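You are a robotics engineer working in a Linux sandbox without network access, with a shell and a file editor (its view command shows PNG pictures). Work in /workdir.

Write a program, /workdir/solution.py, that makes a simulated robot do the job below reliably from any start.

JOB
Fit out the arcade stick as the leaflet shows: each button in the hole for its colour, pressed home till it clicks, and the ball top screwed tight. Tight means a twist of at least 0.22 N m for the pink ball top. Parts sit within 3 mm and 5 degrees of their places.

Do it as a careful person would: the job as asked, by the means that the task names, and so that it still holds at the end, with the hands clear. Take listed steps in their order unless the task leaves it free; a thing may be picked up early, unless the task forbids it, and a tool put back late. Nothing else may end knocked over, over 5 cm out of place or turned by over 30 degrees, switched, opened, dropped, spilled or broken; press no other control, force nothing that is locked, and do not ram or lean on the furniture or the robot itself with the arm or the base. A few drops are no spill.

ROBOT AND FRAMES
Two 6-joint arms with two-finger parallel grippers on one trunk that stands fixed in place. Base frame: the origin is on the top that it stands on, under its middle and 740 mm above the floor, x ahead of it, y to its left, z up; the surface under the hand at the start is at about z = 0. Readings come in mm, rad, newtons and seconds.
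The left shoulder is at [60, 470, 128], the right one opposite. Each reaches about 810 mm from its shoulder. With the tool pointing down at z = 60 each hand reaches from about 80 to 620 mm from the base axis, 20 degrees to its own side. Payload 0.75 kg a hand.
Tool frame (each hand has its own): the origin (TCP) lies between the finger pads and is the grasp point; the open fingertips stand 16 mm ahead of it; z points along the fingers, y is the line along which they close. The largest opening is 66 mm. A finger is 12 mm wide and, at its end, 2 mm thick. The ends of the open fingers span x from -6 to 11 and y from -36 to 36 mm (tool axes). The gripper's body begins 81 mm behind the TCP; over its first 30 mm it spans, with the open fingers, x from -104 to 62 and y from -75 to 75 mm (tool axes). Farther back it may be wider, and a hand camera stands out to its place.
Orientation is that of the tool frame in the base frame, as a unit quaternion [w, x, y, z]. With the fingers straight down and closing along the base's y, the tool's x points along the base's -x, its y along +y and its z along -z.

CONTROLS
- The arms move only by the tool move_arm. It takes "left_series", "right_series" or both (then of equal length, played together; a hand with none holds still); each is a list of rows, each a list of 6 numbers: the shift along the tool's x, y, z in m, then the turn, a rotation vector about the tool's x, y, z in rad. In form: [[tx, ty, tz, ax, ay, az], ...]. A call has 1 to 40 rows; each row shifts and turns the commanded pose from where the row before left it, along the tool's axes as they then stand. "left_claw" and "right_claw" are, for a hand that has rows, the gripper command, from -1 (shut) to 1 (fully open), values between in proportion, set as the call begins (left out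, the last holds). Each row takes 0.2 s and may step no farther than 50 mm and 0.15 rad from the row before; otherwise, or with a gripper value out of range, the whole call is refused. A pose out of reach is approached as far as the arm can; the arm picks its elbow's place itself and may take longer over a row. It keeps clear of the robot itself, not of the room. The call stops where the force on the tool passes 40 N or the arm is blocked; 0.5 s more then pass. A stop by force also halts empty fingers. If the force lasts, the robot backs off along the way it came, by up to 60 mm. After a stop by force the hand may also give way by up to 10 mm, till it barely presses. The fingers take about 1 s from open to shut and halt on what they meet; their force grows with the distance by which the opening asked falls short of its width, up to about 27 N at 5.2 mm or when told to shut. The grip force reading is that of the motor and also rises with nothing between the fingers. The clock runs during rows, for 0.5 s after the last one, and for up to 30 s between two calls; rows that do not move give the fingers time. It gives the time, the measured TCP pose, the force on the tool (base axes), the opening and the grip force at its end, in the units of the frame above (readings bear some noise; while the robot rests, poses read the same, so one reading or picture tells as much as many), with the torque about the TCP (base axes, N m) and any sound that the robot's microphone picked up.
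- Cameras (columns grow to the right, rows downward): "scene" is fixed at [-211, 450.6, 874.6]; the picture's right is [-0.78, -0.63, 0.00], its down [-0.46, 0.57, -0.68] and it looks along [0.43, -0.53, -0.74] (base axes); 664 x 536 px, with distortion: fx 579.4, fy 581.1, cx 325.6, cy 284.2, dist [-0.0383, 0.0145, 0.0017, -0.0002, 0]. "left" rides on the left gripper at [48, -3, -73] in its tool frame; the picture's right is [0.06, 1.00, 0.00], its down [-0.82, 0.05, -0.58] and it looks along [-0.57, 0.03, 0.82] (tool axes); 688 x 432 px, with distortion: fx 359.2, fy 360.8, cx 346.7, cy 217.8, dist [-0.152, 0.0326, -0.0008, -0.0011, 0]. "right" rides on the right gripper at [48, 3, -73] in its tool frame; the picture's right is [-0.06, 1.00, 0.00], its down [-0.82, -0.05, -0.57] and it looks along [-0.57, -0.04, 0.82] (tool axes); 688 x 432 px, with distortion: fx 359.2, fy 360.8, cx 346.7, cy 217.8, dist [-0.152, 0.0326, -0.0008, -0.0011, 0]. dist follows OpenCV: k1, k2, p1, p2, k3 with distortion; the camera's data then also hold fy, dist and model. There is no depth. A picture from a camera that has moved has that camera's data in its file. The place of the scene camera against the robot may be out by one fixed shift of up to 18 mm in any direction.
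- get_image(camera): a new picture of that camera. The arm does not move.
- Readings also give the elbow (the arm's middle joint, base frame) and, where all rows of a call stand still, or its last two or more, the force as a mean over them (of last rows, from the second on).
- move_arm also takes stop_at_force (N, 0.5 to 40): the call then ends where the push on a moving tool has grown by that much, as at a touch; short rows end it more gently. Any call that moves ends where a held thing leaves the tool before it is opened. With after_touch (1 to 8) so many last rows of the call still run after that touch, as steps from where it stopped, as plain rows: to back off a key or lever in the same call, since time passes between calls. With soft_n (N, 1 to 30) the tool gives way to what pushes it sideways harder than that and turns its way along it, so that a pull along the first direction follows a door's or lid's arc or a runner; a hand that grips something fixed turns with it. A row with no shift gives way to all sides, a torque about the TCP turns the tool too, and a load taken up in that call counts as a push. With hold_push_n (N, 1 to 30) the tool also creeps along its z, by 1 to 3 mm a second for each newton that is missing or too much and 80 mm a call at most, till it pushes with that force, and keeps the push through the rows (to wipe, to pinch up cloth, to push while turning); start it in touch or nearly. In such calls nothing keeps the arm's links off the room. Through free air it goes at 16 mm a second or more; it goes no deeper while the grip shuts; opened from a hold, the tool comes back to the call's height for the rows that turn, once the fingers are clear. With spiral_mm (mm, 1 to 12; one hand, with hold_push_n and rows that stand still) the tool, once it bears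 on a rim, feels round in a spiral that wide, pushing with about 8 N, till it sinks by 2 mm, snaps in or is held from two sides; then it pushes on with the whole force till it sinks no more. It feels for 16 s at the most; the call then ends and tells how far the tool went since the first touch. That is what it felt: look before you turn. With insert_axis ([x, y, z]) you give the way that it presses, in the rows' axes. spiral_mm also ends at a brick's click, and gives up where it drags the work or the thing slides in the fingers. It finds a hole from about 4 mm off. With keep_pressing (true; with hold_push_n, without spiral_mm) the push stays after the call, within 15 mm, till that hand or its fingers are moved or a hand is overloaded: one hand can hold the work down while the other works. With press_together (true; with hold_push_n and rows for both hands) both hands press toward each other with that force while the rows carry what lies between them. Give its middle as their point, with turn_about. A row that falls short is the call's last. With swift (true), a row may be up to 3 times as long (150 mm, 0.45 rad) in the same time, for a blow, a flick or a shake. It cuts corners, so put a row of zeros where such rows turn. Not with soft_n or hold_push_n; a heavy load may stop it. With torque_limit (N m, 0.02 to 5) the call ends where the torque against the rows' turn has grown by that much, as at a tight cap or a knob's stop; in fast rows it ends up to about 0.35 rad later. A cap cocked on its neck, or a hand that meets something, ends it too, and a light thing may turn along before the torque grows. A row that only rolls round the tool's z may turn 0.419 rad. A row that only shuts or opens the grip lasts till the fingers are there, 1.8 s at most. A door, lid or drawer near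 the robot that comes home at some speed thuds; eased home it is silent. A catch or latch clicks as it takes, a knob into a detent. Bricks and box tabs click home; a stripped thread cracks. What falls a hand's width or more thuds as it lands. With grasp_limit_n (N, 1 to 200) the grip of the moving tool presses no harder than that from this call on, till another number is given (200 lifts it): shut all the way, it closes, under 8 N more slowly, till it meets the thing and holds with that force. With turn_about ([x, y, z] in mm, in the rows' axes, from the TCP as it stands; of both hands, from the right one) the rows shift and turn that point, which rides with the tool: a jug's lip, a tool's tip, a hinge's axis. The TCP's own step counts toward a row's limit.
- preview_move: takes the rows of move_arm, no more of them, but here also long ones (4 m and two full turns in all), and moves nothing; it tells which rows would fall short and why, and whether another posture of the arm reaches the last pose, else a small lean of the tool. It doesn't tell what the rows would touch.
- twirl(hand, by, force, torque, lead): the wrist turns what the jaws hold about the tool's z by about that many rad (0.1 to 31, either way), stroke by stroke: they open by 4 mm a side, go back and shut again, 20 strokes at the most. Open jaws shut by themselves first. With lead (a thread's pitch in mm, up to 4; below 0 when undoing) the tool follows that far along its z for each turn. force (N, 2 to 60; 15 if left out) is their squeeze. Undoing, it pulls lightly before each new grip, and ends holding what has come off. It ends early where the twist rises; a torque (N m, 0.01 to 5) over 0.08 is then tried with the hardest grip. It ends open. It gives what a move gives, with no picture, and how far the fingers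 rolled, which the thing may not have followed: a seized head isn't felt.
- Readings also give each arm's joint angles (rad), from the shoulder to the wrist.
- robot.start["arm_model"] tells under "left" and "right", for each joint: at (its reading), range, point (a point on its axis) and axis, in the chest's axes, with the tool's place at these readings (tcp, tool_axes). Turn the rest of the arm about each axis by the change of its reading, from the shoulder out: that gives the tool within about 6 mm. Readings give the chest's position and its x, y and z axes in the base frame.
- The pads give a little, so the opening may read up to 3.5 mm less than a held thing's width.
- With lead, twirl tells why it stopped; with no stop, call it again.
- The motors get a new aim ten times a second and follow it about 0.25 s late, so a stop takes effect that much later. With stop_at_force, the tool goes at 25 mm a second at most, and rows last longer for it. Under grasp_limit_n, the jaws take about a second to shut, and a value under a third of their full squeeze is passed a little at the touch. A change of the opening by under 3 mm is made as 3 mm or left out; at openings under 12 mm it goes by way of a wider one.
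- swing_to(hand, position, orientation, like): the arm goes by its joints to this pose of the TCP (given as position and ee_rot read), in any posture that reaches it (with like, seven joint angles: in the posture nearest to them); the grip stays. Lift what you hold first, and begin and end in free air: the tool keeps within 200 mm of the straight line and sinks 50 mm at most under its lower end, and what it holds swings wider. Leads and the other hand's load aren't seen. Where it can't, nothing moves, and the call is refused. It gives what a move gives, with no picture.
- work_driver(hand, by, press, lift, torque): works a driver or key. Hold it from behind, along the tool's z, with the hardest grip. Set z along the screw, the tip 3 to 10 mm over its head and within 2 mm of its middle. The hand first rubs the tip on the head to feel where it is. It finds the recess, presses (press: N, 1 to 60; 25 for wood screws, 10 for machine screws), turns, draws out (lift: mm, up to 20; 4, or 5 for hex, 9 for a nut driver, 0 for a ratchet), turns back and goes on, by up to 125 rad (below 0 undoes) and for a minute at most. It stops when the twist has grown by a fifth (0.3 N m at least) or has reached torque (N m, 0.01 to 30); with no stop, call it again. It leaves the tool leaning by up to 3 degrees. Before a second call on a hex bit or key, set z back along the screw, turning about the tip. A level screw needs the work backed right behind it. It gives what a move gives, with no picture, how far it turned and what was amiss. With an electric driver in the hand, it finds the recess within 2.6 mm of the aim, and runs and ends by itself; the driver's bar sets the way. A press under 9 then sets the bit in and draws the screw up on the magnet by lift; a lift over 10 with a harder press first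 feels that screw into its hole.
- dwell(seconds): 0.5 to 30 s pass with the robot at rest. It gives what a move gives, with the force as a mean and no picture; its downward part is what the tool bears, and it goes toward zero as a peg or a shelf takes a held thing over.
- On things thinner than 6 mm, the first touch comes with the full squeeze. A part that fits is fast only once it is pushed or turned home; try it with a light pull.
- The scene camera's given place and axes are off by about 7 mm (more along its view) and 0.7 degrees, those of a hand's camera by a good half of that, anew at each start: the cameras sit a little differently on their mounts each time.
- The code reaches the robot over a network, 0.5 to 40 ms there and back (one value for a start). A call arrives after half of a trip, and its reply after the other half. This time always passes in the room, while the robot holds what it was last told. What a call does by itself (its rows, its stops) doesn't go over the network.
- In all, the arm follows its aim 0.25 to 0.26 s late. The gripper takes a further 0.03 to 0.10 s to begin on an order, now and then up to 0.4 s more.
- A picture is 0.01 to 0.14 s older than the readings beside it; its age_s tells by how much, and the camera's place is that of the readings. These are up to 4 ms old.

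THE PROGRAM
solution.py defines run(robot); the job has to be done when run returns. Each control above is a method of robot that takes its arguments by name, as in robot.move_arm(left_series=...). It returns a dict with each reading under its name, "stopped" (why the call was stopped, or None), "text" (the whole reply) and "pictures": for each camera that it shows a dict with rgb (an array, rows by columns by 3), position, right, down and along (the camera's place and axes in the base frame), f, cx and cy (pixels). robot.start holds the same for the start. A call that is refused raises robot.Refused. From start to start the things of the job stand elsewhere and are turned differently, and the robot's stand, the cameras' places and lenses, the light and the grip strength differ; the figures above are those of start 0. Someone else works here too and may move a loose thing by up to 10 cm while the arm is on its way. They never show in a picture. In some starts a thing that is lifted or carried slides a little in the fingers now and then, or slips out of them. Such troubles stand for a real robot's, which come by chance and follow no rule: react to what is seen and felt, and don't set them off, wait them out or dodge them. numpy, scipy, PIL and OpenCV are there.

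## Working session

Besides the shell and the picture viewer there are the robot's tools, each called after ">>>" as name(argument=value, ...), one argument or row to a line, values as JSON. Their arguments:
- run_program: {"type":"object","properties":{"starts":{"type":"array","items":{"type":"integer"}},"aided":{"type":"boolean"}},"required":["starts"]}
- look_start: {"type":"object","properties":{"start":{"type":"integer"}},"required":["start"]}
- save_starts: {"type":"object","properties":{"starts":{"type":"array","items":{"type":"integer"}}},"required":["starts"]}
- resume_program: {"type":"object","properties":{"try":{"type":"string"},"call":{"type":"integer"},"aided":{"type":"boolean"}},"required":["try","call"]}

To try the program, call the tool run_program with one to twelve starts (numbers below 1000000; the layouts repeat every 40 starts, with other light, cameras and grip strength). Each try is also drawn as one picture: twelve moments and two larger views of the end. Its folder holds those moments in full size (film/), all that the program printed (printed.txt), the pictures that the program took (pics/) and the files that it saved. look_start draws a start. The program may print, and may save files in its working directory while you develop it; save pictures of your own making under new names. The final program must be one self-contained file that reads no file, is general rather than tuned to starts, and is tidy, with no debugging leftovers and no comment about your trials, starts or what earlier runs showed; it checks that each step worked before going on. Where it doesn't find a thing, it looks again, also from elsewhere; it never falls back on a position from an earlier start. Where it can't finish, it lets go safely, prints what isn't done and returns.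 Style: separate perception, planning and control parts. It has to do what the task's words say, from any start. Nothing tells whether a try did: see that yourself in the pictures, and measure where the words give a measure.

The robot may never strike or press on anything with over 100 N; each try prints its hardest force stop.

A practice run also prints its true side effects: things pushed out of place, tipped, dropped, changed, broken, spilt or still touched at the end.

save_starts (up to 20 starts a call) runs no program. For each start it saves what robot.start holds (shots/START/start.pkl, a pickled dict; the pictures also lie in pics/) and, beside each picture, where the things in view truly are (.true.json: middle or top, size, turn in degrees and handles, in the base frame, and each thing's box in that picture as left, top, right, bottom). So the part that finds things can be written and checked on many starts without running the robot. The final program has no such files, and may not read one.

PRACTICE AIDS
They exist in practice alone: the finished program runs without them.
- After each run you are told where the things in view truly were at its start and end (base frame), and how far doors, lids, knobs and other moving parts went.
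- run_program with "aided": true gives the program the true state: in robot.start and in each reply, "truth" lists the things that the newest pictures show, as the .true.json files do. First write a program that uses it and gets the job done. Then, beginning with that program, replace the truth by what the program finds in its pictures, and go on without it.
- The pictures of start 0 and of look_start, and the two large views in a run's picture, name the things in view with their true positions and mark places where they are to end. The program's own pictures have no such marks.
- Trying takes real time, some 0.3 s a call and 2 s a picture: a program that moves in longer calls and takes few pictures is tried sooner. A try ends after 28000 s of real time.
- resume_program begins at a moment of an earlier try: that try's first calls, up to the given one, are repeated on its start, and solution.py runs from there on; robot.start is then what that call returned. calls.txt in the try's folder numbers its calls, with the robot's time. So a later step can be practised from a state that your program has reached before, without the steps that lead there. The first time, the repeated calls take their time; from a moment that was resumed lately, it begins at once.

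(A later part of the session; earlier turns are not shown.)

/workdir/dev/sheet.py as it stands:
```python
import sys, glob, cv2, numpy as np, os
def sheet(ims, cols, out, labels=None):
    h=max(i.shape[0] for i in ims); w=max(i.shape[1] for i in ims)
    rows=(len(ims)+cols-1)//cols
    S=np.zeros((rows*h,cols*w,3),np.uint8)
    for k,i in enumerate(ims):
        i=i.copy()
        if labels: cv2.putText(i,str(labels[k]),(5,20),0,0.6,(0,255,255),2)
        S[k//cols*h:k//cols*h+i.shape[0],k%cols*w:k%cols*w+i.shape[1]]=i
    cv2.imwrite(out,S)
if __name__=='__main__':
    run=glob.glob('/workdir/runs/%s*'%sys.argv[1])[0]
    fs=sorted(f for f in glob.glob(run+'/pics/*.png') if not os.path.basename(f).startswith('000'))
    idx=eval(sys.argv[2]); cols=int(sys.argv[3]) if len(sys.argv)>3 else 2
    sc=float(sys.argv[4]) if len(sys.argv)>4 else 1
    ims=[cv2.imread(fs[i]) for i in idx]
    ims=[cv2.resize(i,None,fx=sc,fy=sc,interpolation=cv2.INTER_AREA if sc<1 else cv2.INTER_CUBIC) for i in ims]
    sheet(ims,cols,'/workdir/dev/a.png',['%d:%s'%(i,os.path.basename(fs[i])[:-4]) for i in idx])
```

>>> run_program(
  starts=[216,217,218,219,220,221,222,223,224,225,226,227],
)

```text
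start 216: the program ran to its end; ended at 784 s after 469 calls; force stops 0; side effects: none; picture: runs/045_start216/film.png
truly, at the start (base frame, mm): arcade stick case middle [271.0, -62.0, 44.0], turned -93.0 degrees; shaft sleeve middle [334.0, 184.0, 17.0], turned -84.0 degrees; dust washer middle [326.0, 258.0, 17.0], turned -84.0 degrees; red arcade button middle [300.0, -380.0, 18.0], turned -90.0 degrees; yellow arcade button middle [225.0, -305.0, 18.0], turned -90.0 degrees; green arcade button middle [375.0, -381.0, 18.0], turned -90.0 degrees; blue arcade button middle [225.0, -455.0, 18.0], turned -90.0 degrees; yellow arcade button middle [300.0, -455.0, 18.0], turned -90.0 degrees; blue arcade button middle [375.0, -306.0, 18.0], turned -90.0 degrees; red arcade button middle [225.0, -380.0, 18.0], turned -90.0 degrees; green arcade button middle [300.0, -305.0, 18.0], turned -90.0 degrees; small white button middle [226.0, 248.0, 18.0], turned -84.0 degrees; small orange button middle [234.0, 174.0, 18.0], turned -84.0 degrees; small white button middle [219.0, 323.0, 18.0], turned -84.0 degrees; pink ball top middle [318.0, 333.0, 20.0], turned -84.0 degrees; purple t-shirt middle [592.0, 438.0, 44.0], its own corners (two of the hem, then the upper outer ends) [[498.0, 430.0, 3.0], [602.0, 456.0, 2.0], [511.0, 309.0, 12.0], [523.0, 497.0, 1.0]], the middle of its top edge [702.0, 406.0, 5.0], 12% lying open
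truly, at the end (base frame, mm): arcade stick case middle [271.0, -62.0, 44.0], turned -93.0 degrees; shaft sleeve middle [267.0, 23.0, 66.0], turned -105.0 degrees; dust washer middle [268.0, 22.0, 55.0], turned -112.0 degrees; red arcade button middle [268.0, -50.0, 48.0], turned -39.0 degrees; yellow arcade button middle [279.0, -88.0, 48.0], turned -74.0 degrees; green arcade button middle [228.0, -159.0, 48.0], turned -39.0 degrees; blue arcade button middle [239.0, -86.0, 48.0], turned -32.0 degrees; yellow arcade button middle [228.0, -48.0, 48.0], turned -26.0 degrees; blue arcade button middle [268.0, -161.0, 48.0], turned -62.0 degrees; red arcade button middle [237.0, -123.0, 48.0], turned -57.0 degrees; green arcade button middle [277.0, -125.0, 48.0], turned -64.0 degrees; small white button middle [332.0, -165.0, 48.0], turned -106.0 degrees; small orange button middle [334.0, -128.0, 48.0], turned -94.0 degrees; small white button middle [336.0, -91.0, 48.0], turned -104.0 degrees; pink ball top middle [267.0, 23.0, 95.0], turned 173.0 degrees; white button tray middle [315.0, -385.0, 6.0], turned -90.0 degrees
Trouble: the right arm was stopped: stopped in row 1 (right hand): the held thing left the tool; the commanded
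Done: all buttons have clicked home and the ball top is tight.

start 217: the program ran to its end; ended at 805 s after 437 calls; force stops 0; side effects: none; picture: runs/045_start217/film.png
truly, at the start (base frame, mm): arcade stick case middle [259.0, -149.0, 44.0], turned -89.0 degrees; shaft sleeve middle [325.0, 78.0, 17.0], turned -94.0 degrees; dust washer middle [330.0, 153.0, 17.0], turned -94.0 degrees; red arcade button middle [300.0, -455.0, 18.0], turned -90.0 degrees; yellow arcade button middle [225.0, -380.0, 18.0], turned -90.0 degrees; green arcade button middle [375.0, -455.0, 18.0], turned -90.0 degrees; blue arcade button middle [225.0, -530.0, 18.0], turned -90.0 degrees; yellow arcade button middle [300.0, -530.0, 18.0], turned -90.0 degrees; blue arcade button middle [375.0, -380.0, 18.0], turned -90.0 degrees; red arcade button middle [225.0, -455.0, 18.0], turned -90.0 degrees; green arcade button middle [300.0, -380.0, 18.0], turned -90.0 degrees; small white button middle [230.0, 160.0, 18.0], turned -94.0 degrees; small orange button middle [225.0, 86.0, 18.0], turned -94.0 degrees; small white button middle [236.0, 235.0, 18.0], turned -94.0 degrees; pink ball top middle [336.0, 228.0, 20.0], turned -94.0 degrees; purple t-shirt middle [592.0, 338.0, 44.0], its own corners (two of the hem, then the upper outer ends) [[498.0, 330.0, 3.0], [602.0, 356.0, 2.0], [511.0, 209.0, 12.0], [523.0, 397.0, 1.0]], the middle of its top edge [702.0, 306.0, 5.0], 12% lying open
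truly, at the end (base frame, mm): arcade stick case middle [257.0, -151.0, 44.0], turned -87.0 degrees; shaft sleeve middle [245.0, -66.0, 66.0], turned -116.0 degrees; dust washer middle [245.0, -67.0, 55.0], turned -115.0 degrees; red arcade button middle [252.0, -139.0, 48.0], turned -31.0 degrees; yellow arcade button middle [267.0, -175.0, 48.0], turned -66.0 degrees; green arcade button middle [223.0, -251.0, 48.0], turned -34.0 degrees; blue arcade button middle [263.0, -250.0, 48.0], turned -17.0 degrees; yellow arcade button middle [212.0, -141.0, 48.0], turned -11.0 degrees; blue arcade button middle [227.0, -177.0, 48.0], turned -40.0 degrees; red arcade button middle [228.0, -214.0, 48.0], turned -38.0 degrees; green arcade button middle [268.0, -212.0, 48.0], turned -54.0 degrees; small white button middle [324.0, -173.0, 48.0], turned -135.0 degrees; small orange button middle [325.0, -210.0, 48.0], turned -123.0 degrees; small white button middle [327.0, -247.0, 48.0], turned -148.0 degrees; pink ball top middle [245.0, -66.0, 95.0], turned 176.0 degrees; white button tray middle [315.0, -460.0, 6.0], turned -90.0 degrees
Done: all buttons have clicked home and the ball top is tight.

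start 218: the program ran to its end; ended at 757 s after 419 calls; force stops 0; side effects: none; picture: runs/045_start218/film.png
truly, at the start (base frame, mm): arcade stick case middle [283.0, -58.0, 44.0], turned -93.0 degrees; shaft sleeve middle [350.0, 170.0, 17.0], turned -92.0 degrees; dust washer middle [352.0, 245.0, 17.0], turned -92.0 degrees; red arcade button middle [311.0, -379.0, 18.0], turned 100.0 degrees; yellow arcade button middle [225.0, -280.0, 18.0], turned -90.0 degrees; green arcade button middle [375.0, -355.0, 18.0], turned -90.0 degrees; blue arcade button middle [225.0, -430.0, 18.0], turned -90.0 degrees; yellow arcade button middle [300.0, -430.0, 18.0], turned -90.0 degrees; blue arcade button middle [375.0, -280.0, 18.0], turned -90.0 degrees; red arcade button middle [225.0, -355.0, 18.0], turned -90.0 degrees; green arcade button middle [300.0, -280.0, 18.0], turned -90.0 degrees; small white button middle [252.0, 248.0, 18.0], turned -92.0 degrees; small orange button middle [250.0, 173.0, 18.0], turned -92.0 degrees; small white button middle [254.0, 323.0, 18.0], turned -92.0 degrees; pink ball top middle [354.0, 320.0, 20.0], turned -92.0 degrees; white button tray middle [315.0, -360.0, 6.0], turned -90.0 degrees
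truly, at the end (base frame, mm): arcade stick case middle [283.0, -57.0, 44.0], turned -93.0 degrees; shaft sleeve middle [280.0, 28.0, 66.0], turned -127.0 degrees; dust washer middle [281.0, 28.0, 55.0], turned -119.0 degrees; red arcade button middle [280.0, -45.0, 48.0], turned 129.0 degrees; yellow arcade button middle [291.0, -83.0, 48.0], turned -81.0 degrees; green arcade button middle [240.0, -154.0, 48.0], turned -49.0 degrees; blue arcade button middle [279.0, -156.0, 48.0], turned -49.0 degrees; yellow arcade button middle [240.0, -43.0, 48.0], turned -36.0 degrees; blue arcade button middle [251.0, -81.0, 48.0], turned -60.0 degrees; red arcade button middle [249.0, -118.0, 48.0], turned -63.0 degrees; green arcade button middle [289.0, -120.0, 48.0], turned -69.0 degrees; small white button middle [343.0, -160.0, 48.0], turned -114.0 degrees; small orange button middle [345.0, -123.0, 48.0], turned -101.0 degrees; small white button middle [348.0, -86.0, 48.0], turned -118.0 degrees; pink ball top middle [280.0, 28.0, 95.0], turned 180.0 degrees; white button tray middle [315.0, -360.0, 6.0], turned -90.0 degrees
Done: all buttons have clicked home and the ball top is tight.

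start 219: the program ran to its end; ended at 814 s after 454 calls; force stops 0; side effects: none; picture: runs/045_start219/film.png
truly, at the start (base frame, mm): arcade stick case middle [289.0, -154.0, 44.0], turned -86.0 degrees; shaft sleeve middle [334.0, 83.0, 17.0], turned -87.0 degrees; dust washer middle [330.0, 158.0, 17.0], turned -87.0 degrees; red arcade button middle [317.0, -438.0, 18.0], turned 48.0 degrees; yellow arcade button middle [225.0, -380.0, 18.0], turned -90.0 degrees; green arcade button middle [375.0, -455.0, 18.0], turned -90.0 degrees; blue arcade button middle [225.0, -530.0, 18.0], turned -90.0 degrees; yellow arcade button middle [300.0, -530.0, 18.0], turned -90.0 degrees; blue arcade button middle [375.0, -380.0, 18.0], turned -90.0 degrees; red arcade button middle [225.0, -455.0, 18.0], turned -90.0 degrees; green arcade button middle [300.0, -380.0, 18.0], turned -90.0 degrees; small white button middle [230.0, 152.0, 18.0], turned -87.0 degrees; small orange button middle [234.0, 77.0, 18.0], turned -87.0 degrees; small white button middle [226.0, 227.0, 18.0], turned -87.0 degrees; pink ball top middle [326.0, 233.0, 20.0], turned -87.0 degrees; purple t-shirt middle [592.0, 338.0, 44.0], its own corners (two of the hem, then the upper outer ends) [[498.0, 330.0, 3.0], [602.0, 356.0, 2.0], [511.0, 209.0, 12.0], [523.0, 397.0, 1.0]], the middle of its top edge [702.0, 306.0, 5.0], 12% lying open
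truly, at the end (base frame, mm): arcade stick case middle [288.0, -154.0, 44.0], turned -86.0 degrees; shaft sleeve middle [274.0, -70.0, 66.0], turned -108.0 degrees; dust washer middle [274.0, -69.0, 55.0], turned -104.0 degrees; red arcade button middle [262.0, -218.0, 48.0], turned 125.0 degrees; yellow arcade button middle [244.0, -146.0, 48.0], turned -58.0 degrees; green arcade button middle [302.0, -215.0, 48.0], turned -46.0 degrees; blue arcade button middle [298.0, -253.0, 48.0], turned -27.0 degrees; yellow arcade button middle [299.0, -178.0, 48.0], turned -28.0 degrees; blue arcade button middle [260.0, -181.0, 48.0], turned -45.0 degrees; red arcade button middle [284.0, -142.0, 48.0], turned -36.0 degrees; green arcade button middle [258.0, -256.0, 48.0], turned -61.0 degrees; small white button middle [356.0, -174.0, 48.0], turned -123.0 degrees; small orange button middle [359.0, -211.0, 48.0], turned -118.0 degrees; small white button middle [362.0, -248.0, 48.0], turned -144.0 degrees; pink ball top middle [274.0, -70.0, 95.0], turned -163.0 degrees; white button tray middle [315.0, -460.0, 6.0], turned -90.0 degrees
Done: all buttons have clicked home and the ball top is tight.

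start 220: the program ran to its end; ended at 850 s after 455 calls; force stops 0; side effects: none; picture: runs/045_start220/film.png
truly, at the start (base frame, mm): arcade stick case middle [265.0, -133.0, 44.0], turned -172.0 degrees; shaft sleeve middle [328.0, 86.0, 17.0], turned -91.0 degrees; red arcade button middle [292.0, -472.0, 18.0], turned -88.0 degrees; yellow arcade button middle [214.0, -399.0, 18.0], turned -88.0 degrees; green arcade button middle [367.0, -469.0, 18.0], turned -88.0 degrees; blue arcade button middle [219.0, -549.0, 18.0], turned -88.0 degrees; yellow arcade button middle [294.0, -547.0, 18.0], turned -88.0 degrees; blue arcade button middle [364.0, -394.0, 18.0], turned -88.0 degrees; red arcade button middle [217.0, -474.0, 18.0], turned -88.0 degrees; green arcade button middle [289.0, -397.0, 18.0], turned -88.0 degrees; small white button middle [229.0, 162.0, 18.0], turned -91.0 degrees; small orange button middle [228.0, 87.0, 18.0], turned -91.0 degrees; small white button middle [230.0, 237.0, 18.0], turned -91.0 degrees; purple t-shirt middle [592.0, 338.0, 44.0], its own corners (two of the hem, then the upper outer ends) [[498.0, 330.0, 3.0], [602.0, 356.0, 2.0], [511.0, 209.0, 12.0], [523.0, 397.0, 1.0]], the middle of its top edge [702.0, 306.0, 5.0], 12% lying open; white button tray middle [307.0, -476.0, 6.0], turned -88.0 degrees; teal lever tray middle [289.0, 161.0, 11.0], turned -91.0 degrees
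truly, at the end (base frame, mm): arcade stick case middle [265.0, -134.0, 44.0], turned -172.0 degrees; shaft sleeve middle [348.0, -115.0, 66.0], turned -158.0 degrees; dust washer middle [347.0, -116.0, 55.0], turned -107.0 degrees; red arcade button middle [199.0, -112.0, 48.0], turned -19.0 degrees; yellow arcade button middle [271.0, -89.0, 48.0], turned -50.0 degrees; green arcade button middle [205.0, -151.0, 48.0], turned -25.0 degrees; blue arcade button middle [167.0, -149.0, 48.0], turned 14.0 degrees; yellow arcade button middle [241.0, -146.0, 48.0], turned -10.0 degrees; blue arcade button middle [236.0, -107.0, 48.0], turned -37.0 degrees; red arcade button middle [276.0, -129.0, 48.0], turned -24.0 degrees; green arcade button middle [162.0, -110.0, 48.0], turned -26.0 degrees; small white button middle [249.0, -203.0, 48.0], turned -138.0 degrees; small orange button middle [212.0, -208.0, 48.0], turned -109.0 degrees; small white button middle [175.0, -213.0, 48.0], turned -126.0 degrees; pink ball top middle [348.0, -115.0, 95.0], turned -156.0 degrees; white button tray middle [307.0, -476.0, 6.0], turned -88.0 degrees
Done: all buttons have clicked home and the ball top is tight.

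start 221: the program ran to its end; ended at 835 s after 459 calls; force stops 0; side effects: none; picture: runs/045_start221/film.png
truly, at the start (base frame, mm): arcade stick case middle [293.0, -67.0, 44.0], turned -166.0 degrees; shaft sleeve middle [333.0, 166.0, 17.0], turned -88.0 degrees; dust washer middle [330.0, 241.0, 17.0], turned -88.0 degrees; red arcade button middle [300.0, -355.0, 18.0], turned -90.0 degrees; yellow arcade button middle [225.0, -280.0, 18.0], turned -90.0 degrees; green arcade button middle [375.0, -355.0, 18.0], turned -90.0 degrees; blue arcade button middle [225.0, -430.0, 18.0], turned -90.0 degrees; yellow arcade button middle [300.0, -430.0, 18.0], turned -90.0 degrees; blue arcade button middle [375.0, -280.0, 18.0], turned -90.0 degrees; red arcade button middle [225.0, -355.0, 18.0], turned -90.0 degrees; green arcade button middle [300.0, -280.0, 18.0], turned -90.0 degrees; small white button middle [231.0, 237.0, 18.0], turned -88.0 degrees; small orange button middle [233.0, 162.0, 18.0], turned -88.0 degrees; small white button middle [228.0, 312.0, 18.0], turned -88.0 degrees; pink ball top middle [328.0, 316.0, 20.0], turned -88.0 degrees; white button tray middle [315.0, -360.0, 6.0], turned -90.0 degrees
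truly, at the end (base frame, mm): arcade stick case middle [293.0, -71.0, 44.0], turned -168.0 degrees; shaft sleeve middle [374.0, -46.0, 66.0], turned -113.0 degrees; dust washer middle [374.0, -46.0, 55.0], turned -108.0 degrees; red arcade button middle [304.0, -65.0, 48.0], turned -59.0 degrees; yellow arcade button middle [296.0, -25.0, 48.0], turned -83.0 degrees; green arcade button middle [188.0, -54.0, 48.0], turned -39.0 degrees; blue arcade button middle [196.0, -93.0, 48.0], turned -32.0 degrees; yellow arcade button middle [270.0, -85.0, 48.0], turned -41.0 degrees; blue arcade button middle [262.0, -46.0, 48.0], turned -60.0 degrees; red arcade button middle [226.0, -53.0, 48.0], turned -56.0 degrees; green arcade button middle [234.0, -92.0, 48.0], turned -65.0 degrees; small white button middle [209.0, -156.0, 48.0], turned -90.0 degrees; small orange button middle [246.0, -148.0, 48.0], turned -87.0 degrees; small white button middle [282.0, -141.0, 48.0], turned -112.0 degrees; pink ball top middle [374.0, -46.0, 95.0], turned -164.0 degrees; white button tray middle [315.0, -360.0, 6.0], turned -90.0 degrees
Done: all buttons have clicked home and the ball top is tight.

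start 222: the program ran to its end; ended at 819 s after 453 calls; force stops 0; side effects: none; picture: runs/045_start222/film.png
truly, at the start (base frame, mm): arcade stick case middle [231.0, -72.0, 44.0], turned 167.0 degrees; shaft sleeve middle [322.0, 155.0, 17.0], turned -89.0 degrees; dust washer middle [321.0, 230.0, 17.0], turned -89.0 degrees; red arcade button middle [278.0, -341.0, 18.0], turned -164.0 degrees; yellow arcade button middle [225.0, -280.0, 18.0], turned -90.0 degrees; green arcade button middle [375.0, -355.0, 18.0], turned -90.0 degrees; blue arcade button middle [225.0, -430.0, 18.0], turned -90.0 degrees; yellow arcade button middle [300.0, -430.0, 18.0], turned -90.0 degrees; blue arcade button middle [375.0, -280.0, 18.0], turned -90.0 degrees; red arcade button middle [225.0, -355.0, 18.0], turned -90.0 degrees; green arcade button middle [300.0, -280.0, 18.0], turned -90.0 degrees; small white button middle [221.0, 229.0, 18.0], turned -89.0 degrees; small orange button middle [222.0, 154.0, 18.0], turned -89.0 degrees; small white button middle [219.0, 304.0, 18.0], turned -89.0 degrees; pink ball top middle [319.0, 305.0, 20.0], turned -89.0 degrees; white button tray middle [315.0, -360.0, 6.0], turned -90.0 degrees
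truly, at the end (base frame, mm): arcade stick case middle [231.0, -73.0, 44.0], turned 167.0 degrees; shaft sleeve middle [316.0, -84.0, 66.0], turned -114.0 degrees; dust washer middle [317.0, -84.0, 55.0], turned -111.0 degrees; red arcade button middle [178.0, -28.0, 48.0], turned -117.0 degrees; yellow arcade button middle [253.0, -32.0, 48.0], turned -76.0 degrees; green arcade button middle [169.0, -67.0, 48.0], turned -37.0 degrees; blue arcade button middle [214.0, -37.0, 48.0], turned -29.0 degrees; yellow arcade button middle [205.0, -76.0, 48.0], turned -31.0 degrees; blue arcade button middle [134.0, -52.0, 48.0], turned -45.0 degrees; red arcade button middle [244.0, -71.0, 48.0], turned -59.0 degrees; green arcade button middle [144.0, -13.0, 48.0], turned -43.0 degrees; small white button middle [192.0, -131.0, 48.0], turned -113.0 degrees; small orange button middle [156.0, -123.0, 48.0], turned -113.0 degrees; small white button middle [120.0, -114.0, 48.0], turned -127.0 degrees; pink ball top middle [316.0, -84.0, 95.0], turned -158.0 degrees; white button tray middle [315.0, -360.0, 6.0], turned -90.0 degrees
Trouble: the green button does not line up
Trouble: the green button does not line up
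Done: all buttons have clicked home and the ball top is tight.

start 223: the program ran to its end; ended at 792 s after 469 calls; force stops 0; side effects: none; picture: runs/045_start223/film.png
truly, at the start (base frame, mm): arcade stick case middle [280.0, -60.0, 44.0], turned -90.0 degrees; dust washer middle [327.0, 261.0, 17.0], turned -102.0 degrees; red arcade button middle [306.0, -365.0, 18.0], turned 146.0 degrees; yellow arcade button middle [213.0, -304.0, 18.0], turned -88.0 degrees; green arcade button middle [365.0, -375.0, 18.0], turned -88.0 degrees; blue arcade button middle [218.0, -454.0, 18.0], turned -88.0 degrees; yellow arcade button middle [292.0, -452.0, 18.0], turned -88.0 degrees; blue arcade button middle [363.0, -300.0, 18.0], turned -88.0 degrees; red arcade button middle [215.0, -379.0, 18.0], turned -88.0 degrees; green arcade button middle [288.0, -302.0, 18.0], turned -88.0 degrees; small white button middle [230.0, 282.0, 18.0], turned -102.0 degrees; small white button middle [246.0, 355.0, 18.0], turned -102.0 degrees; pink ball top middle [343.0, 334.0, 20.0], turned -102.0 degrees; purple t-shirt middle [592.0, 438.0, 44.0], its own corners (two of the hem, then the upper outer ends) [[498.0, 430.0, 3.0], [602.0, 456.0, 2.0], [511.0, 309.0, 12.0], [523.0, 497.0, 1.0]], the middle of its top edge [702.0, 406.0, 5.0], 12% lying open; teal lever tray middle [288.0, 269.0, 11.0], turned -102.0 degrees; white button tray middle [305.0, -382.0, 6.0], turned -88.0 degrees
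truly, at the end (base frame, mm): arcade stick case middle [278.0, -56.0, 44.0], turned -89.0 degrees; shaft sleeve middle [268.0, 28.0, 66.0], turned -144.0 degrees; dust washer middle [268.0, 29.0, 55.0], turned -131.0 degrees; red arcade button middle [248.0, -119.0, 48.0], turned -173.0 degrees; yellow arcade button middle [233.0, -45.0, 48.0], turned -65.0 degrees; green arcade button middle [288.0, -118.0, 48.0], turned -44.0 degrees; blue arcade button middle [281.0, -155.0, 48.0], turned -39.0 degrees; yellow arcade button middle [287.0, -81.0, 48.0], turned -30.0 degrees; blue arcade button middle [247.0, -82.0, 48.0], turned -54.0 degrees; red arcade button middle [273.0, -45.0, 48.0], turned -56.0 degrees; green arcade button middle [241.0, -156.0, 48.0], turned -63.0 degrees; small white button middle [344.0, -80.0, 48.0], turned -119.0 degrees; small orange button middle [345.0, -117.0, 48.0], turned -119.0 degrees; small white button middle [345.0, -154.0, 48.0], turned -143.0 degrees; pink ball top middle [268.0, 28.0, 95.0], turned 169.0 degrees; white button tray middle [305.0, -382.0, 6.0], turned -88.0 degrees
Done: all buttons have clicked home and the ball top is tight.

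start 224: the program ran to its end; ended at 782 s after 424 calls; force stops 0; side effects: none; picture: runs/045_start224/film.png
truly, at the start (base frame, mm): arcade stick case middle [255.0, -67.0, 44.0], turned 1.0 degrees; shaft sleeve middle [346.0, 168.0, 17.0], turned -83.0 degrees; dust washer middle [336.0, 243.0, 17.0], turned -83.0 degrees; red arcade button middle [294.0, -355.0, 18.0], turned -88.0 degrees; yellow arcade button middle [217.0, -282.0, 18.0], turned -88.0 degrees; green arcade button middle [369.0, -352.0, 18.0], turned -88.0 degrees; blue arcade button middle [222.0, -432.0, 18.0], turned -88.0 degrees; yellow arcade button middle [297.0, -430.0, 18.0], turned -88.0 degrees; blue arcade button middle [367.0, -277.0, 18.0], turned -88.0 degrees; red arcade button middle [219.0, -357.0, 18.0], turned -88.0 degrees; green arcade button middle [292.0, -280.0, 18.0], turned -88.0 degrees; small white button middle [237.0, 230.0, 18.0], turned -83.0 degrees; small orange button middle [246.0, 156.0, 18.0], turned -83.0 degrees; small white button middle [228.0, 305.0, 18.0], turned -83.0 degrees; pink ball top middle [327.0, 317.0, 20.0], turned -83.0 degrees; white button tray middle [309.0, -359.0, 6.0], turned -88.0 degrees
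truly, at the end (base frame, mm): arcade stick case middle [253.0, -69.0, 44.0], turned 2.0 degrees; shaft sleeve middle [169.0, -81.0, 66.0], turned -128.0 degrees; dust washer middle [168.0, -81.0, 55.0], turned -122.0 degrees; red arcade button middle [317.0, -97.0, 48.0], turned -55.0 degrees; yellow arcade button middle [278.0, -59.0, 48.0], turned -75.0 degrees; green arcade button middle [315.0, -57.0, 48.0], turned -48.0 degrees; blue arcade button middle [280.0, -99.0, 48.0], turned -41.0 degrees; yellow arcade button middle [243.0, -113.0, 48.0], turned -33.0 degrees; blue arcade button middle [352.0, -63.0, 48.0], turned -69.0 degrees; red arcade button middle [242.0, -73.0, 48.0], turned -57.0 degrees; green arcade button middle [354.0, -103.0, 48.0], turned -71.0 degrees; small white button middle [350.0, 1.0, 48.0], turned -135.0 degrees; small orange button middle [313.0, 0.0, 48.0], turned -84.0 degrees; small white button middle [276.0, -2.0, 48.0], turned -96.0 degrees; pink ball top middle [169.0, -81.0, 95.0], turned -174.0 degrees; white button tray middle [309.0, -359.0, 6.0], turned -88.0 degrees
Trouble: the small white button is not where it was
Done: all buttons have clicked home and the ball top is tight.

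start 225: the program ran to its end; ended at 2415 s after 908 calls; force stops 0; side effects: none; picture: runs/045_start225/film.png
truly, at the start (base frame, mm): arcade stick case middle [290.0, -80.0, 44.0], turned -175.0 degrees; shaft sleeve middle [344.0, 160.0, 17.0], turned -80.0 degrees; dust washer middle [331.0, 234.0, 17.0], turned -80.0 degrees; red arcade button middle [300.0, -355.0, 18.0], turned -90.0 degrees; yellow arcade button middle [225.0, -280.0, 18.0], turned -90.0 degrees; green arcade button middle [375.0, -355.0, 18.0], turned -90.0 degrees; blue arcade button middle [225.0, -430.0, 18.0], turned -90.0 degrees; yellow arcade button middle [300.0, -430.0, 18.0], turned -90.0 degrees; blue arcade button middle [375.0, -280.0, 18.0], turned -90.0 degrees; red arcade button middle [225.0, -355.0, 18.0], turned -90.0 degrees; green arcade button middle [300.0, -280.0, 18.0], turned -90.0 degrees; small white button middle [233.0, 216.0, 18.0], turned -80.0 degrees; small orange button middle [246.0, 142.0, 18.0], turned -80.0 degrees; small white button middle [219.0, 290.0, 18.0], turned -80.0 degrees; pink ball top middle [318.0, 308.0, 20.0], turned -80.0 degrees; white button tray middle [315.0, -360.0, 6.0], turned -90.0 degrees
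truly, at the end (base frame, mm): arcade stick case middle [290.0, -80.0, 44.0], turned -175.0 degrees; shaft sleeve middle [343.0, -1.0, 67.0], turned -89.0 degrees; dust washer middle [329.0, 236.0, 17.0], turned -80.0 degrees; red arcade button middle [302.0, -75.0, 48.0], turned -58.0 degrees; yellow arcade button middle [266.0, -91.0, 48.0], turned -77.0 degrees; green arcade button middle [188.0, -50.0, 48.0], turned -38.0 degrees; blue arcade button middle [191.0, -90.0, 48.0], turned -31.0 degrees; yellow arcade button middle [298.0, -35.0, 48.0], turned -39.0 degrees; blue arcade button middle [262.0, -51.0, 48.0], turned -58.0 degrees; red arcade button middle [226.0, -54.0, 48.0], turned -51.0 degrees; green arcade button middle [229.0, -94.0, 48.0], turned -60.0 degrees; small white button middle [270.0, -148.0, 48.0], turned -112.0 degrees; small orange button middle [233.0, -151.0, 48.0], turned -92.0 degrees; small white button middle [197.0, -154.0, 48.0], turned -104.0 degrees; pink ball top middle [316.0, 310.0, 20.0], turned -80.0 degrees; white button tray middle [315.0, -360.0, 6.0], turned -90.0 degrees
Trouble: the shaft sleeve is not where it was
Trouble: the shaft sleeve is not where it was
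Trouble: the shaft sleeve is not where it was
Trouble: the fingers missed the shaft sleeve
Trouble: the fingers missed the shaft sleeve
Trouble: the shaft sleeve is not where it was
Trouble: the shaft sleeve is not where it was
Trouble: the fingers missed the shaft sleeve
Trouble: the fingers missed the shaft sleeve
Trouble: the fingers missed the shaft sleeve
Trouble: the shaft sleeve is not where it was
Trouble: the fingers missed the shaft sleeve
Not done, as the fingers missed the shaft sleeve: shaft sleeve, dust washer, ball top.

start 226: the program ran to its end; ended at 2623 s after 1053 calls; force stops 0; side effects: none; picture: runs/045_start226/film.png
truly, at the start (base frame, mm): arcade stick case middle [294.0, -87.0, 44.0], turned -172.0 degrees; shaft sleeve middle [322.0, 161.0, 17.0], turned -78.0 degrees; dust washer middle [307.0, 235.0, 17.0], turned -78.0 degrees; red arcade button middle [300.0, -355.0, 18.0], turned -90.0 degrees; yellow arcade button middle [225.0, -280.0, 18.0], turned -90.0 degrees; green arcade button middle [375.0, -355.0, 18.0], turned -90.0 degrees; blue arcade button middle [225.0, -430.0, 18.0], turned -90.0 degrees; yellow arcade button middle [300.0, -430.0, 18.0], turned -90.0 degrees; blue arcade button middle [375.0, -280.0, 18.0], turned -90.0 degrees; red arcade button middle [225.0, -355.0, 18.0], turned -90.0 degrees; green arcade button middle [300.0, -280.0, 18.0], turned -90.0 degrees; small white button middle [209.0, 215.0, 18.0], turned -78.0 degrees; small orange button middle [224.0, 141.0, 18.0], turned -78.0 degrees; purple t-shirt middle [592.0, 438.0, 44.0], its own corners (two of the hem, then the upper outer ends) [[498.0, 430.0, 3.0], [602.0, 456.0, 2.0], [511.0, 309.0, 12.0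], [523.0, 497.0, 1.0]], the middle of its top edge [702.0, 406.0, 5.0], 12% lying open; teal lever tray middle [268.0, 227.0, 11.0], turned -78.0 degrees; white button tray middle [315.0, -360.0, 6.0], turned -90.0 degrees
truly, at the end (base frame, mm): arcade stick case middle [294.0, -88.0, 44.0], turned -173.0 degrees; shaft sleeve middle [378.0, -70.0, 66.0], turned -68.0 degrees; dust washer middle [378.0, -69.0, 55.0], turned -109.0 degrees; red arcade button middle [306.0, -83.0, 48.0], turned -58.0 degrees; yellow arcade button middle [271.0, -100.0, 48.0], turned -79.0 degrees; green arcade button middle [191.0, -63.0, 48.0], turned -36.0 degrees; blue arcade button middle [196.0, -103.0, 48.0], turned -32.0 degrees; yellow arcade button middle [301.0, -43.0, 48.0], turned -41.0 degrees; blue arcade button middle [266.0, -61.0, 48.0], turned -60.0 degrees; red arcade button middle [229.0, -65.0, 48.0], turned -56.0 degrees; green arcade button middle [234.0, -105.0, 48.0], turned -60.0 degrees; small white button middle [278.0, -157.0, 48.0], turned -110.0 degrees; small orange button middle [241.0, -162.0, 48.0], turned -92.0 degrees; small white button middle [204.0, -166.0, 48.0], turned -104.0 degrees; pink ball top middle [378.0, -70.0, 95.0], turned -146.0 degrees; white button tray middle [315.0, -360.0, 6.0], turned -90.0 degrees
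Trouble: the shaft sleeve is not where it was
Trouble: the shaft sleeve is not where it was
Trouble: the shaft sleeve is not where it was
Trouble: the shaft sleeve is not where it was
Trouble: the shaft sleeve is not where it was
Trouble: the shaft sleeve is not where it was
Trouble: the case is not where it was
Trouble: the shaft sleeve is not where it was
Trouble: the shaft sleeve is not where it was
Trouble: the shaft sleeve is not where it was
Trouble: the shaft sleeve is not where it was
Done: all buttons have clicked home and the ball top is tight.

start 227: the program ran to its end; ended at 747 s after 407 calls; force stops 0; side effects: none; picture: runs/045_start227/film.png
truly, at the start (base frame, mm): arcade stick case middle [253.0, -97.0, 44.0], turned -2.0 degrees; shaft sleeve middle [296.0, 109.0, 17.0], turned -97.0 degrees; dust washer middle [305.0, 183.0, 17.0], turned -97.0 degrees; red arcade button middle [295.0, -422.0, 18.0], turned 59.0 degrees; yellow arcade button middle [225.0, -330.0, 18.0], turned -90.0 degrees; green arcade button middle [375.0, -405.0, 18.0], turned -90.0 degrees; blue arcade button middle [225.0, -480.0, 18.0], turned -90.0 degrees; yellow arcade button middle [300.0, -480.0, 18.0], turned -90.0 degrees; blue arcade button middle [375.0, -330.0, 18.0], turned -90.0 degrees; red arcade button middle [225.0, -405.0, 18.0], turned -90.0 degrees; green arcade button middle [300.0, -330.0, 18.0], turned -90.0 degrees; small white button middle [206.0, 196.0, 18.0], turned -97.0 degrees; small orange button middle [196.0, 122.0, 18.0], turned -97.0 degrees; small white button middle [216.0, 271.0, 18.0], turned -97.0 degrees; pink ball top middle [315.0, 258.0, 20.0], turned -97.0 degrees; purple t-shirt middle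 [592.0, 388.0, 44.0], its own corners (two of the hem, then the upper outer ends) [[498.0, 380.0, 3.0], [602.0, 406.0, 2.0], [511.0, 259.0, 12.0], [523.0, 447.0, 1.0]], the middle of its top edge [702.0, 356.0, 5.0], 12% lying open
truly, at the end (base frame, mm): arcade stick case middle [252.0, -97.0, 44.0], turned -2.0 degrees; shaft sleeve middle [167.0, -102.0, 66.0], turned -127.0 degrees; dust washer middle [168.0, -102.0, 55.0], turned -127.0 degrees; red arcade button middle [240.0, -101.0, 48.0], turned 115.0 degrees; yellow arcade button middle [278.0, -89.0, 48.0], turned -64.0 degrees; green arcade button middle [350.0, -139.0, 48.0], turned -54.0 degrees; blue arcade button middle [351.0, -99.0, 48.0], turned -34.0 degrees; yellow arcade button middle [239.0, -141.0, 48.0], turned -16.0 degrees; blue arcade button middle [276.0, -129.0, 48.0], turned -57.0 degrees; red arcade button middle [313.0, -130.0, 48.0], turned -61.0 degrees; green arcade button middle [315.0, -90.0, 48.0], turned -65.0 degrees; small white button middle [280.0, -32.0, 48.0], turned -100.0 degrees; small orange button middle [317.0, -33.0, 48.0], turned -103.0 degrees; small white button middle [354.0, -35.0, 48.0], turned -79.0 degrees; pink ball top middle [167.0, -103.0, 95.0], turned -174.0 degrees; white button tray middle [315.0, -410.0, 6.0], turned -90.0 degrees
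Done: all buttons have clicked home and the ball top is tight.
```

```bash
cd /workdir && for s in 225 226; do echo == $s; sed -n '/ROUTE shaft sleeve/,$p' runs/045_start$s/log.txt | grep -v -E "^\s*$" | sed -E 's/\(np.*//' | cut -c1-175 | head -22; done; echo; grep -n -B9 "does not line up" runs/045_start222/log.txt | cut -c1-130 | head -22
```

```text
== 225
[292 532s] ROUTE shaft sleeve None left 0.0 [341.33  -0.13  54.  ]
[295 542s] hover shaft sleeve [341.6 160.7   6.1] q1.00 moved [-5.24  5.5   2.2 ]
[296 545s] down [ 0.21  1.28 -0.26]
[297 546s] gripped 11.7
[299 550s] carried in hand [ 2.48 -0.05 26.4 ] [-0.5  0.3] q 1.00 gap 11.7
[301 554s] set down shaft sleeve [341.8  -0.3  53.7] q1.00 53.66151887340298 [ 0.02  0.28 -0.33]
[303 556s] ROUTE shaft sleeve None right 0.0 None
[306 568s] toppled? []
Trouble: the shaft sleeve is not where it was
[308 578s] survey right [300. -70. 210.] []
[311 587s] survey left [300.  70. 210.] [dust washer [327.4 235.9  17. ] q1.00, ball top [314.6 311.4   3.9] q1.00]
[314 595s] survey right [170. -70. 210.] []
[317 604s] survey left [170.  70. 210.] []
[319 608s] survey right [ 300. -260.  210.] []
[321 612s] survey left [300. 260. 210.] [dust washer [327.  235.2  17. ] q1.00, ball top [313.6 309.7   5. ] q1.00]
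[323 615s] survey right [ 400. -260.  210.] []
[325 618s] survey left [400. 260. 210.] []
[327 622s] survey right [ 170. -260.  210.] []
[329 627s] survey left [170. 260. 210.] [dust washer [327.  235.1  16.9] q1.00, ball top [314.3 309.6   4.2] q1.00]
[331 631s] survey right [ 300. -400.  210.] []
[333 635s] survey left [300. 400. 210.] [dust washer [327.4 233.6  17.5] q1.00, ball top [314.1 308.1   5.1] q1.00]
[335 638s] survey right [ 400. -400.  210.] []
== 226
[280 519s] ROUTE shaft sleeve None left 0.0 [333.8   -7.35  54.  ]
[283 529s] hover shaft sleeve [323.3 160.2   5.9] q1.00 moved [-4.31  3.68  2.18]
[284 532s] down [-1.17  0.18 -0.11]
[285 533s] gripped 11.4
[287 538s] carried in hand [ 3.94 -0.02 26.58] [0.3  0.19] q 1.00 gap 11.4
[289 542s] set down shaft sleeve [332.8  -6.8  54.9] q1.00 54.89179376501066 [-0.67  0.19  0.9 ]
[291 544s] SURPRISE [ 0.03 -0.02] 1.9783814465124974
[291 544s] ROUTE shaft sleeve None right 0.0 None
[294 555s] toppled? []
Trouble: the shaft sleeve is not where it was
[296 566s] survey right [300. -70. 210.] []
[299 574s] survey left [300.  70. 210.] [dust washer [304.8 235.1  17.3] q1.00, ball top [290.2 310.8   3.5] q1.00, shaft sleeve [332.5  -7.6  53.6] q0.88]
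[302 583s] survey right [170. -70. 210.] [shaft sleeve [334.4  -6.2  51. ] q0.75]
[305 592s] survey left [170.  70. 210.] []
[307 596s] survey right [ 300. -260.  210.] []
[309 599s] survey right [ 400. -260.  210.] []
[311 603s] survey left [300. 260. 210.] [dust washer [305.6 235.3  16.5] q1.00, ball top [290.6 309.    4.5] q1.00]
[313 607s] survey left [400. 260. 210.] []
[315 610s] survey right [ 170. -260.  210.] []
[317 614s] survey left [170. 260. 210.] [dust washer [304.9 236.   15.8] q1.00, ball top [290.4 309.8   3.6] q1.00]
[319 619s] survey right [ 300. -400.  210.] []
[321 622s] survey right [ 400. -400.  210.] []

75-[137 262s] gripped 32.0
76-[139 267s] carried in hand [ 2.5  -0.27 29.83] [0.01 0.56] q 0.88 gap 32.0
77-[143 273s] line up [0.05 1.71 0.77] tilt 2.4 in hand [ 3.98  0.09 28.66] [-2.25 -0.28] q 0.92 (140, 144)
78-[145 276s] line up [0.04 1.68 1.04] tilt 2.0 in hand [ 5.32  0.56 27.22] [-4.08 -1.28] q 0.79 (141, 144)
79-[147 278s] line up [0.02 1.79 1.36] tilt 1.7 in hand [ 6.5   0.68 25.86] [-5.61 -1.5 ] q 0.78 (143, 145)
80-[148 280s]   missed by [ 0.2  -1.21  0.76]
81-[150 282s] line up [ 0.2   1.54 -0.68] tilt 3.2 in hand [ 7.71  1.47 26.83] [-8.71 -2.79] q 0.80 (136, 142)
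82-[152 285s] line up [ 0.21  1.77 -0.11] tilt 1.7 in hand [ 8.7   1.35 25.75] [-10.1   -2.37] q 0.81 (146, 149)
83-[154 287s] line up [0.55 2.31 0.41] tilt 4.6 in hand [11.09  2.13 25.18] [-14.24  -3.43] q 0.70 (145, 149)
84:Trouble: the green button does not line up
--
90-[164 308s] gripped 31.8
91-[166 313s] carried in hand [ 4.28 -0.05 30.39] [-0.21 -0.02] q 0.89 gap 31.8
92-[169 319s]   missed by [-0.39  1.    0.18]
93-[171 321s] line up [0.05 1.8  1.9 ] tilt 3.2 in hand [ 6.2   0.39 28.98] [-3.34 -0.99] q 0.82 (142, 147)
94-[173 323s] line up [ 0.07  1.28 -0.46] tilt 0.2 in hand [ 6.19  0.29 28.71] [-3.14 -0.77] q 0.86 (144, 147)
95-[175 326s] line up [0.1  1.4  0.27] tilt 1.2 in hand [ 6.94  0.4  28.04] [-4.3  -0.98] q 0.87 (140, 146)
96-[177 328s] line up [0.07 1.43 0.41] tilt 2.1 in hand [ 8.08  0.76 26.93] [-6.01 -1.74] q 0.78 (142, 146)
97-[179 331s] line up [ 0.13  1.54 -0.48] tilt 3.7 in hand [ 9.8   0.77 27.25] [-9.7  -1.55] q 0.74 (149, 152)
98-[181 334s] line up [ 0.28  1.21 -2.63] tilt 5.0 in hand [11.28  1.86 29.68] [-14.21  -3.46] q 0.73 (148, 153)
99:Trouble: the green button does not line up
```

```bash
cd /workdir && ls dev && wc -l dev/src/* && python3 dev/viz.py 045_start225 "[299,306,308,311]" 2
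```

```text
__pycache__
a.png
an1.py
an2.py
an3.py
an4.py
b.png
ba1.pkl
ba1.py
build.py
cal1.py
col.py
col0.py
col2.py
core.py
core_only.py
devtools.py
dims.py
dims2.py
dims3.py
e1.py
e10.py
e11.py
e12.py
e13.py
e14.py
e15.py
e16.py
e17.py
e18.py
e2.py
e2b.py
e3.py
e4.py
e5.py
e6.py
e7.py
e8.py
e9.py
ed.py
fa.pkl
fa.py
fa.txt
fb.py
fc.py
fc_035_start2.pkl
fc_035_start9.pkl
fd.py
fe.py
ff.py
fg.py
fh.py
fh_035_start2.pkl
fh_035_start9.pkl
fi.py
final_033.py
final_040.py
final_044.py
finger0.py
finger1.pkl
finger1.py
fj.py
fk.py
fl.py
fm.py
fn.py
fobs.pkl
fv.py
geo0.pkl
geo0.py
kin0.py
lib0.py
lint.py
lp.py
ph.pkl
ph.py
ph2.py
ph3.py
reach.py
rs.sh
rt.sh
sheet.py
sheet0.png
sheet1.png
sheet2.png
sheet3.png
sheet4.png
sheet5.png
sheet6.png
sm.py
src
src_020
src_022
src_028
src_033
src_039
src_040
src_044
st.py
t1.py
t2.py
t3.py
t4.py
t_cal.py
t_find.py
track0.pkl
track0.py
vcase.py
vis0.py
viz.py
wb.py
wb2.py
   171 dev/src/a_base.py
   122 dev/src/b_kit.py
   205 dev/src/c_vision.py
   281 dev/src/d_parts.py
   183 dev/src/e_case.py
   256 dev/src/f_bench.py
   310 dev/src/g_plan.py
   280 dev/src/h_arm.py
   570 dev/src/i_job.py
  2378 total
```

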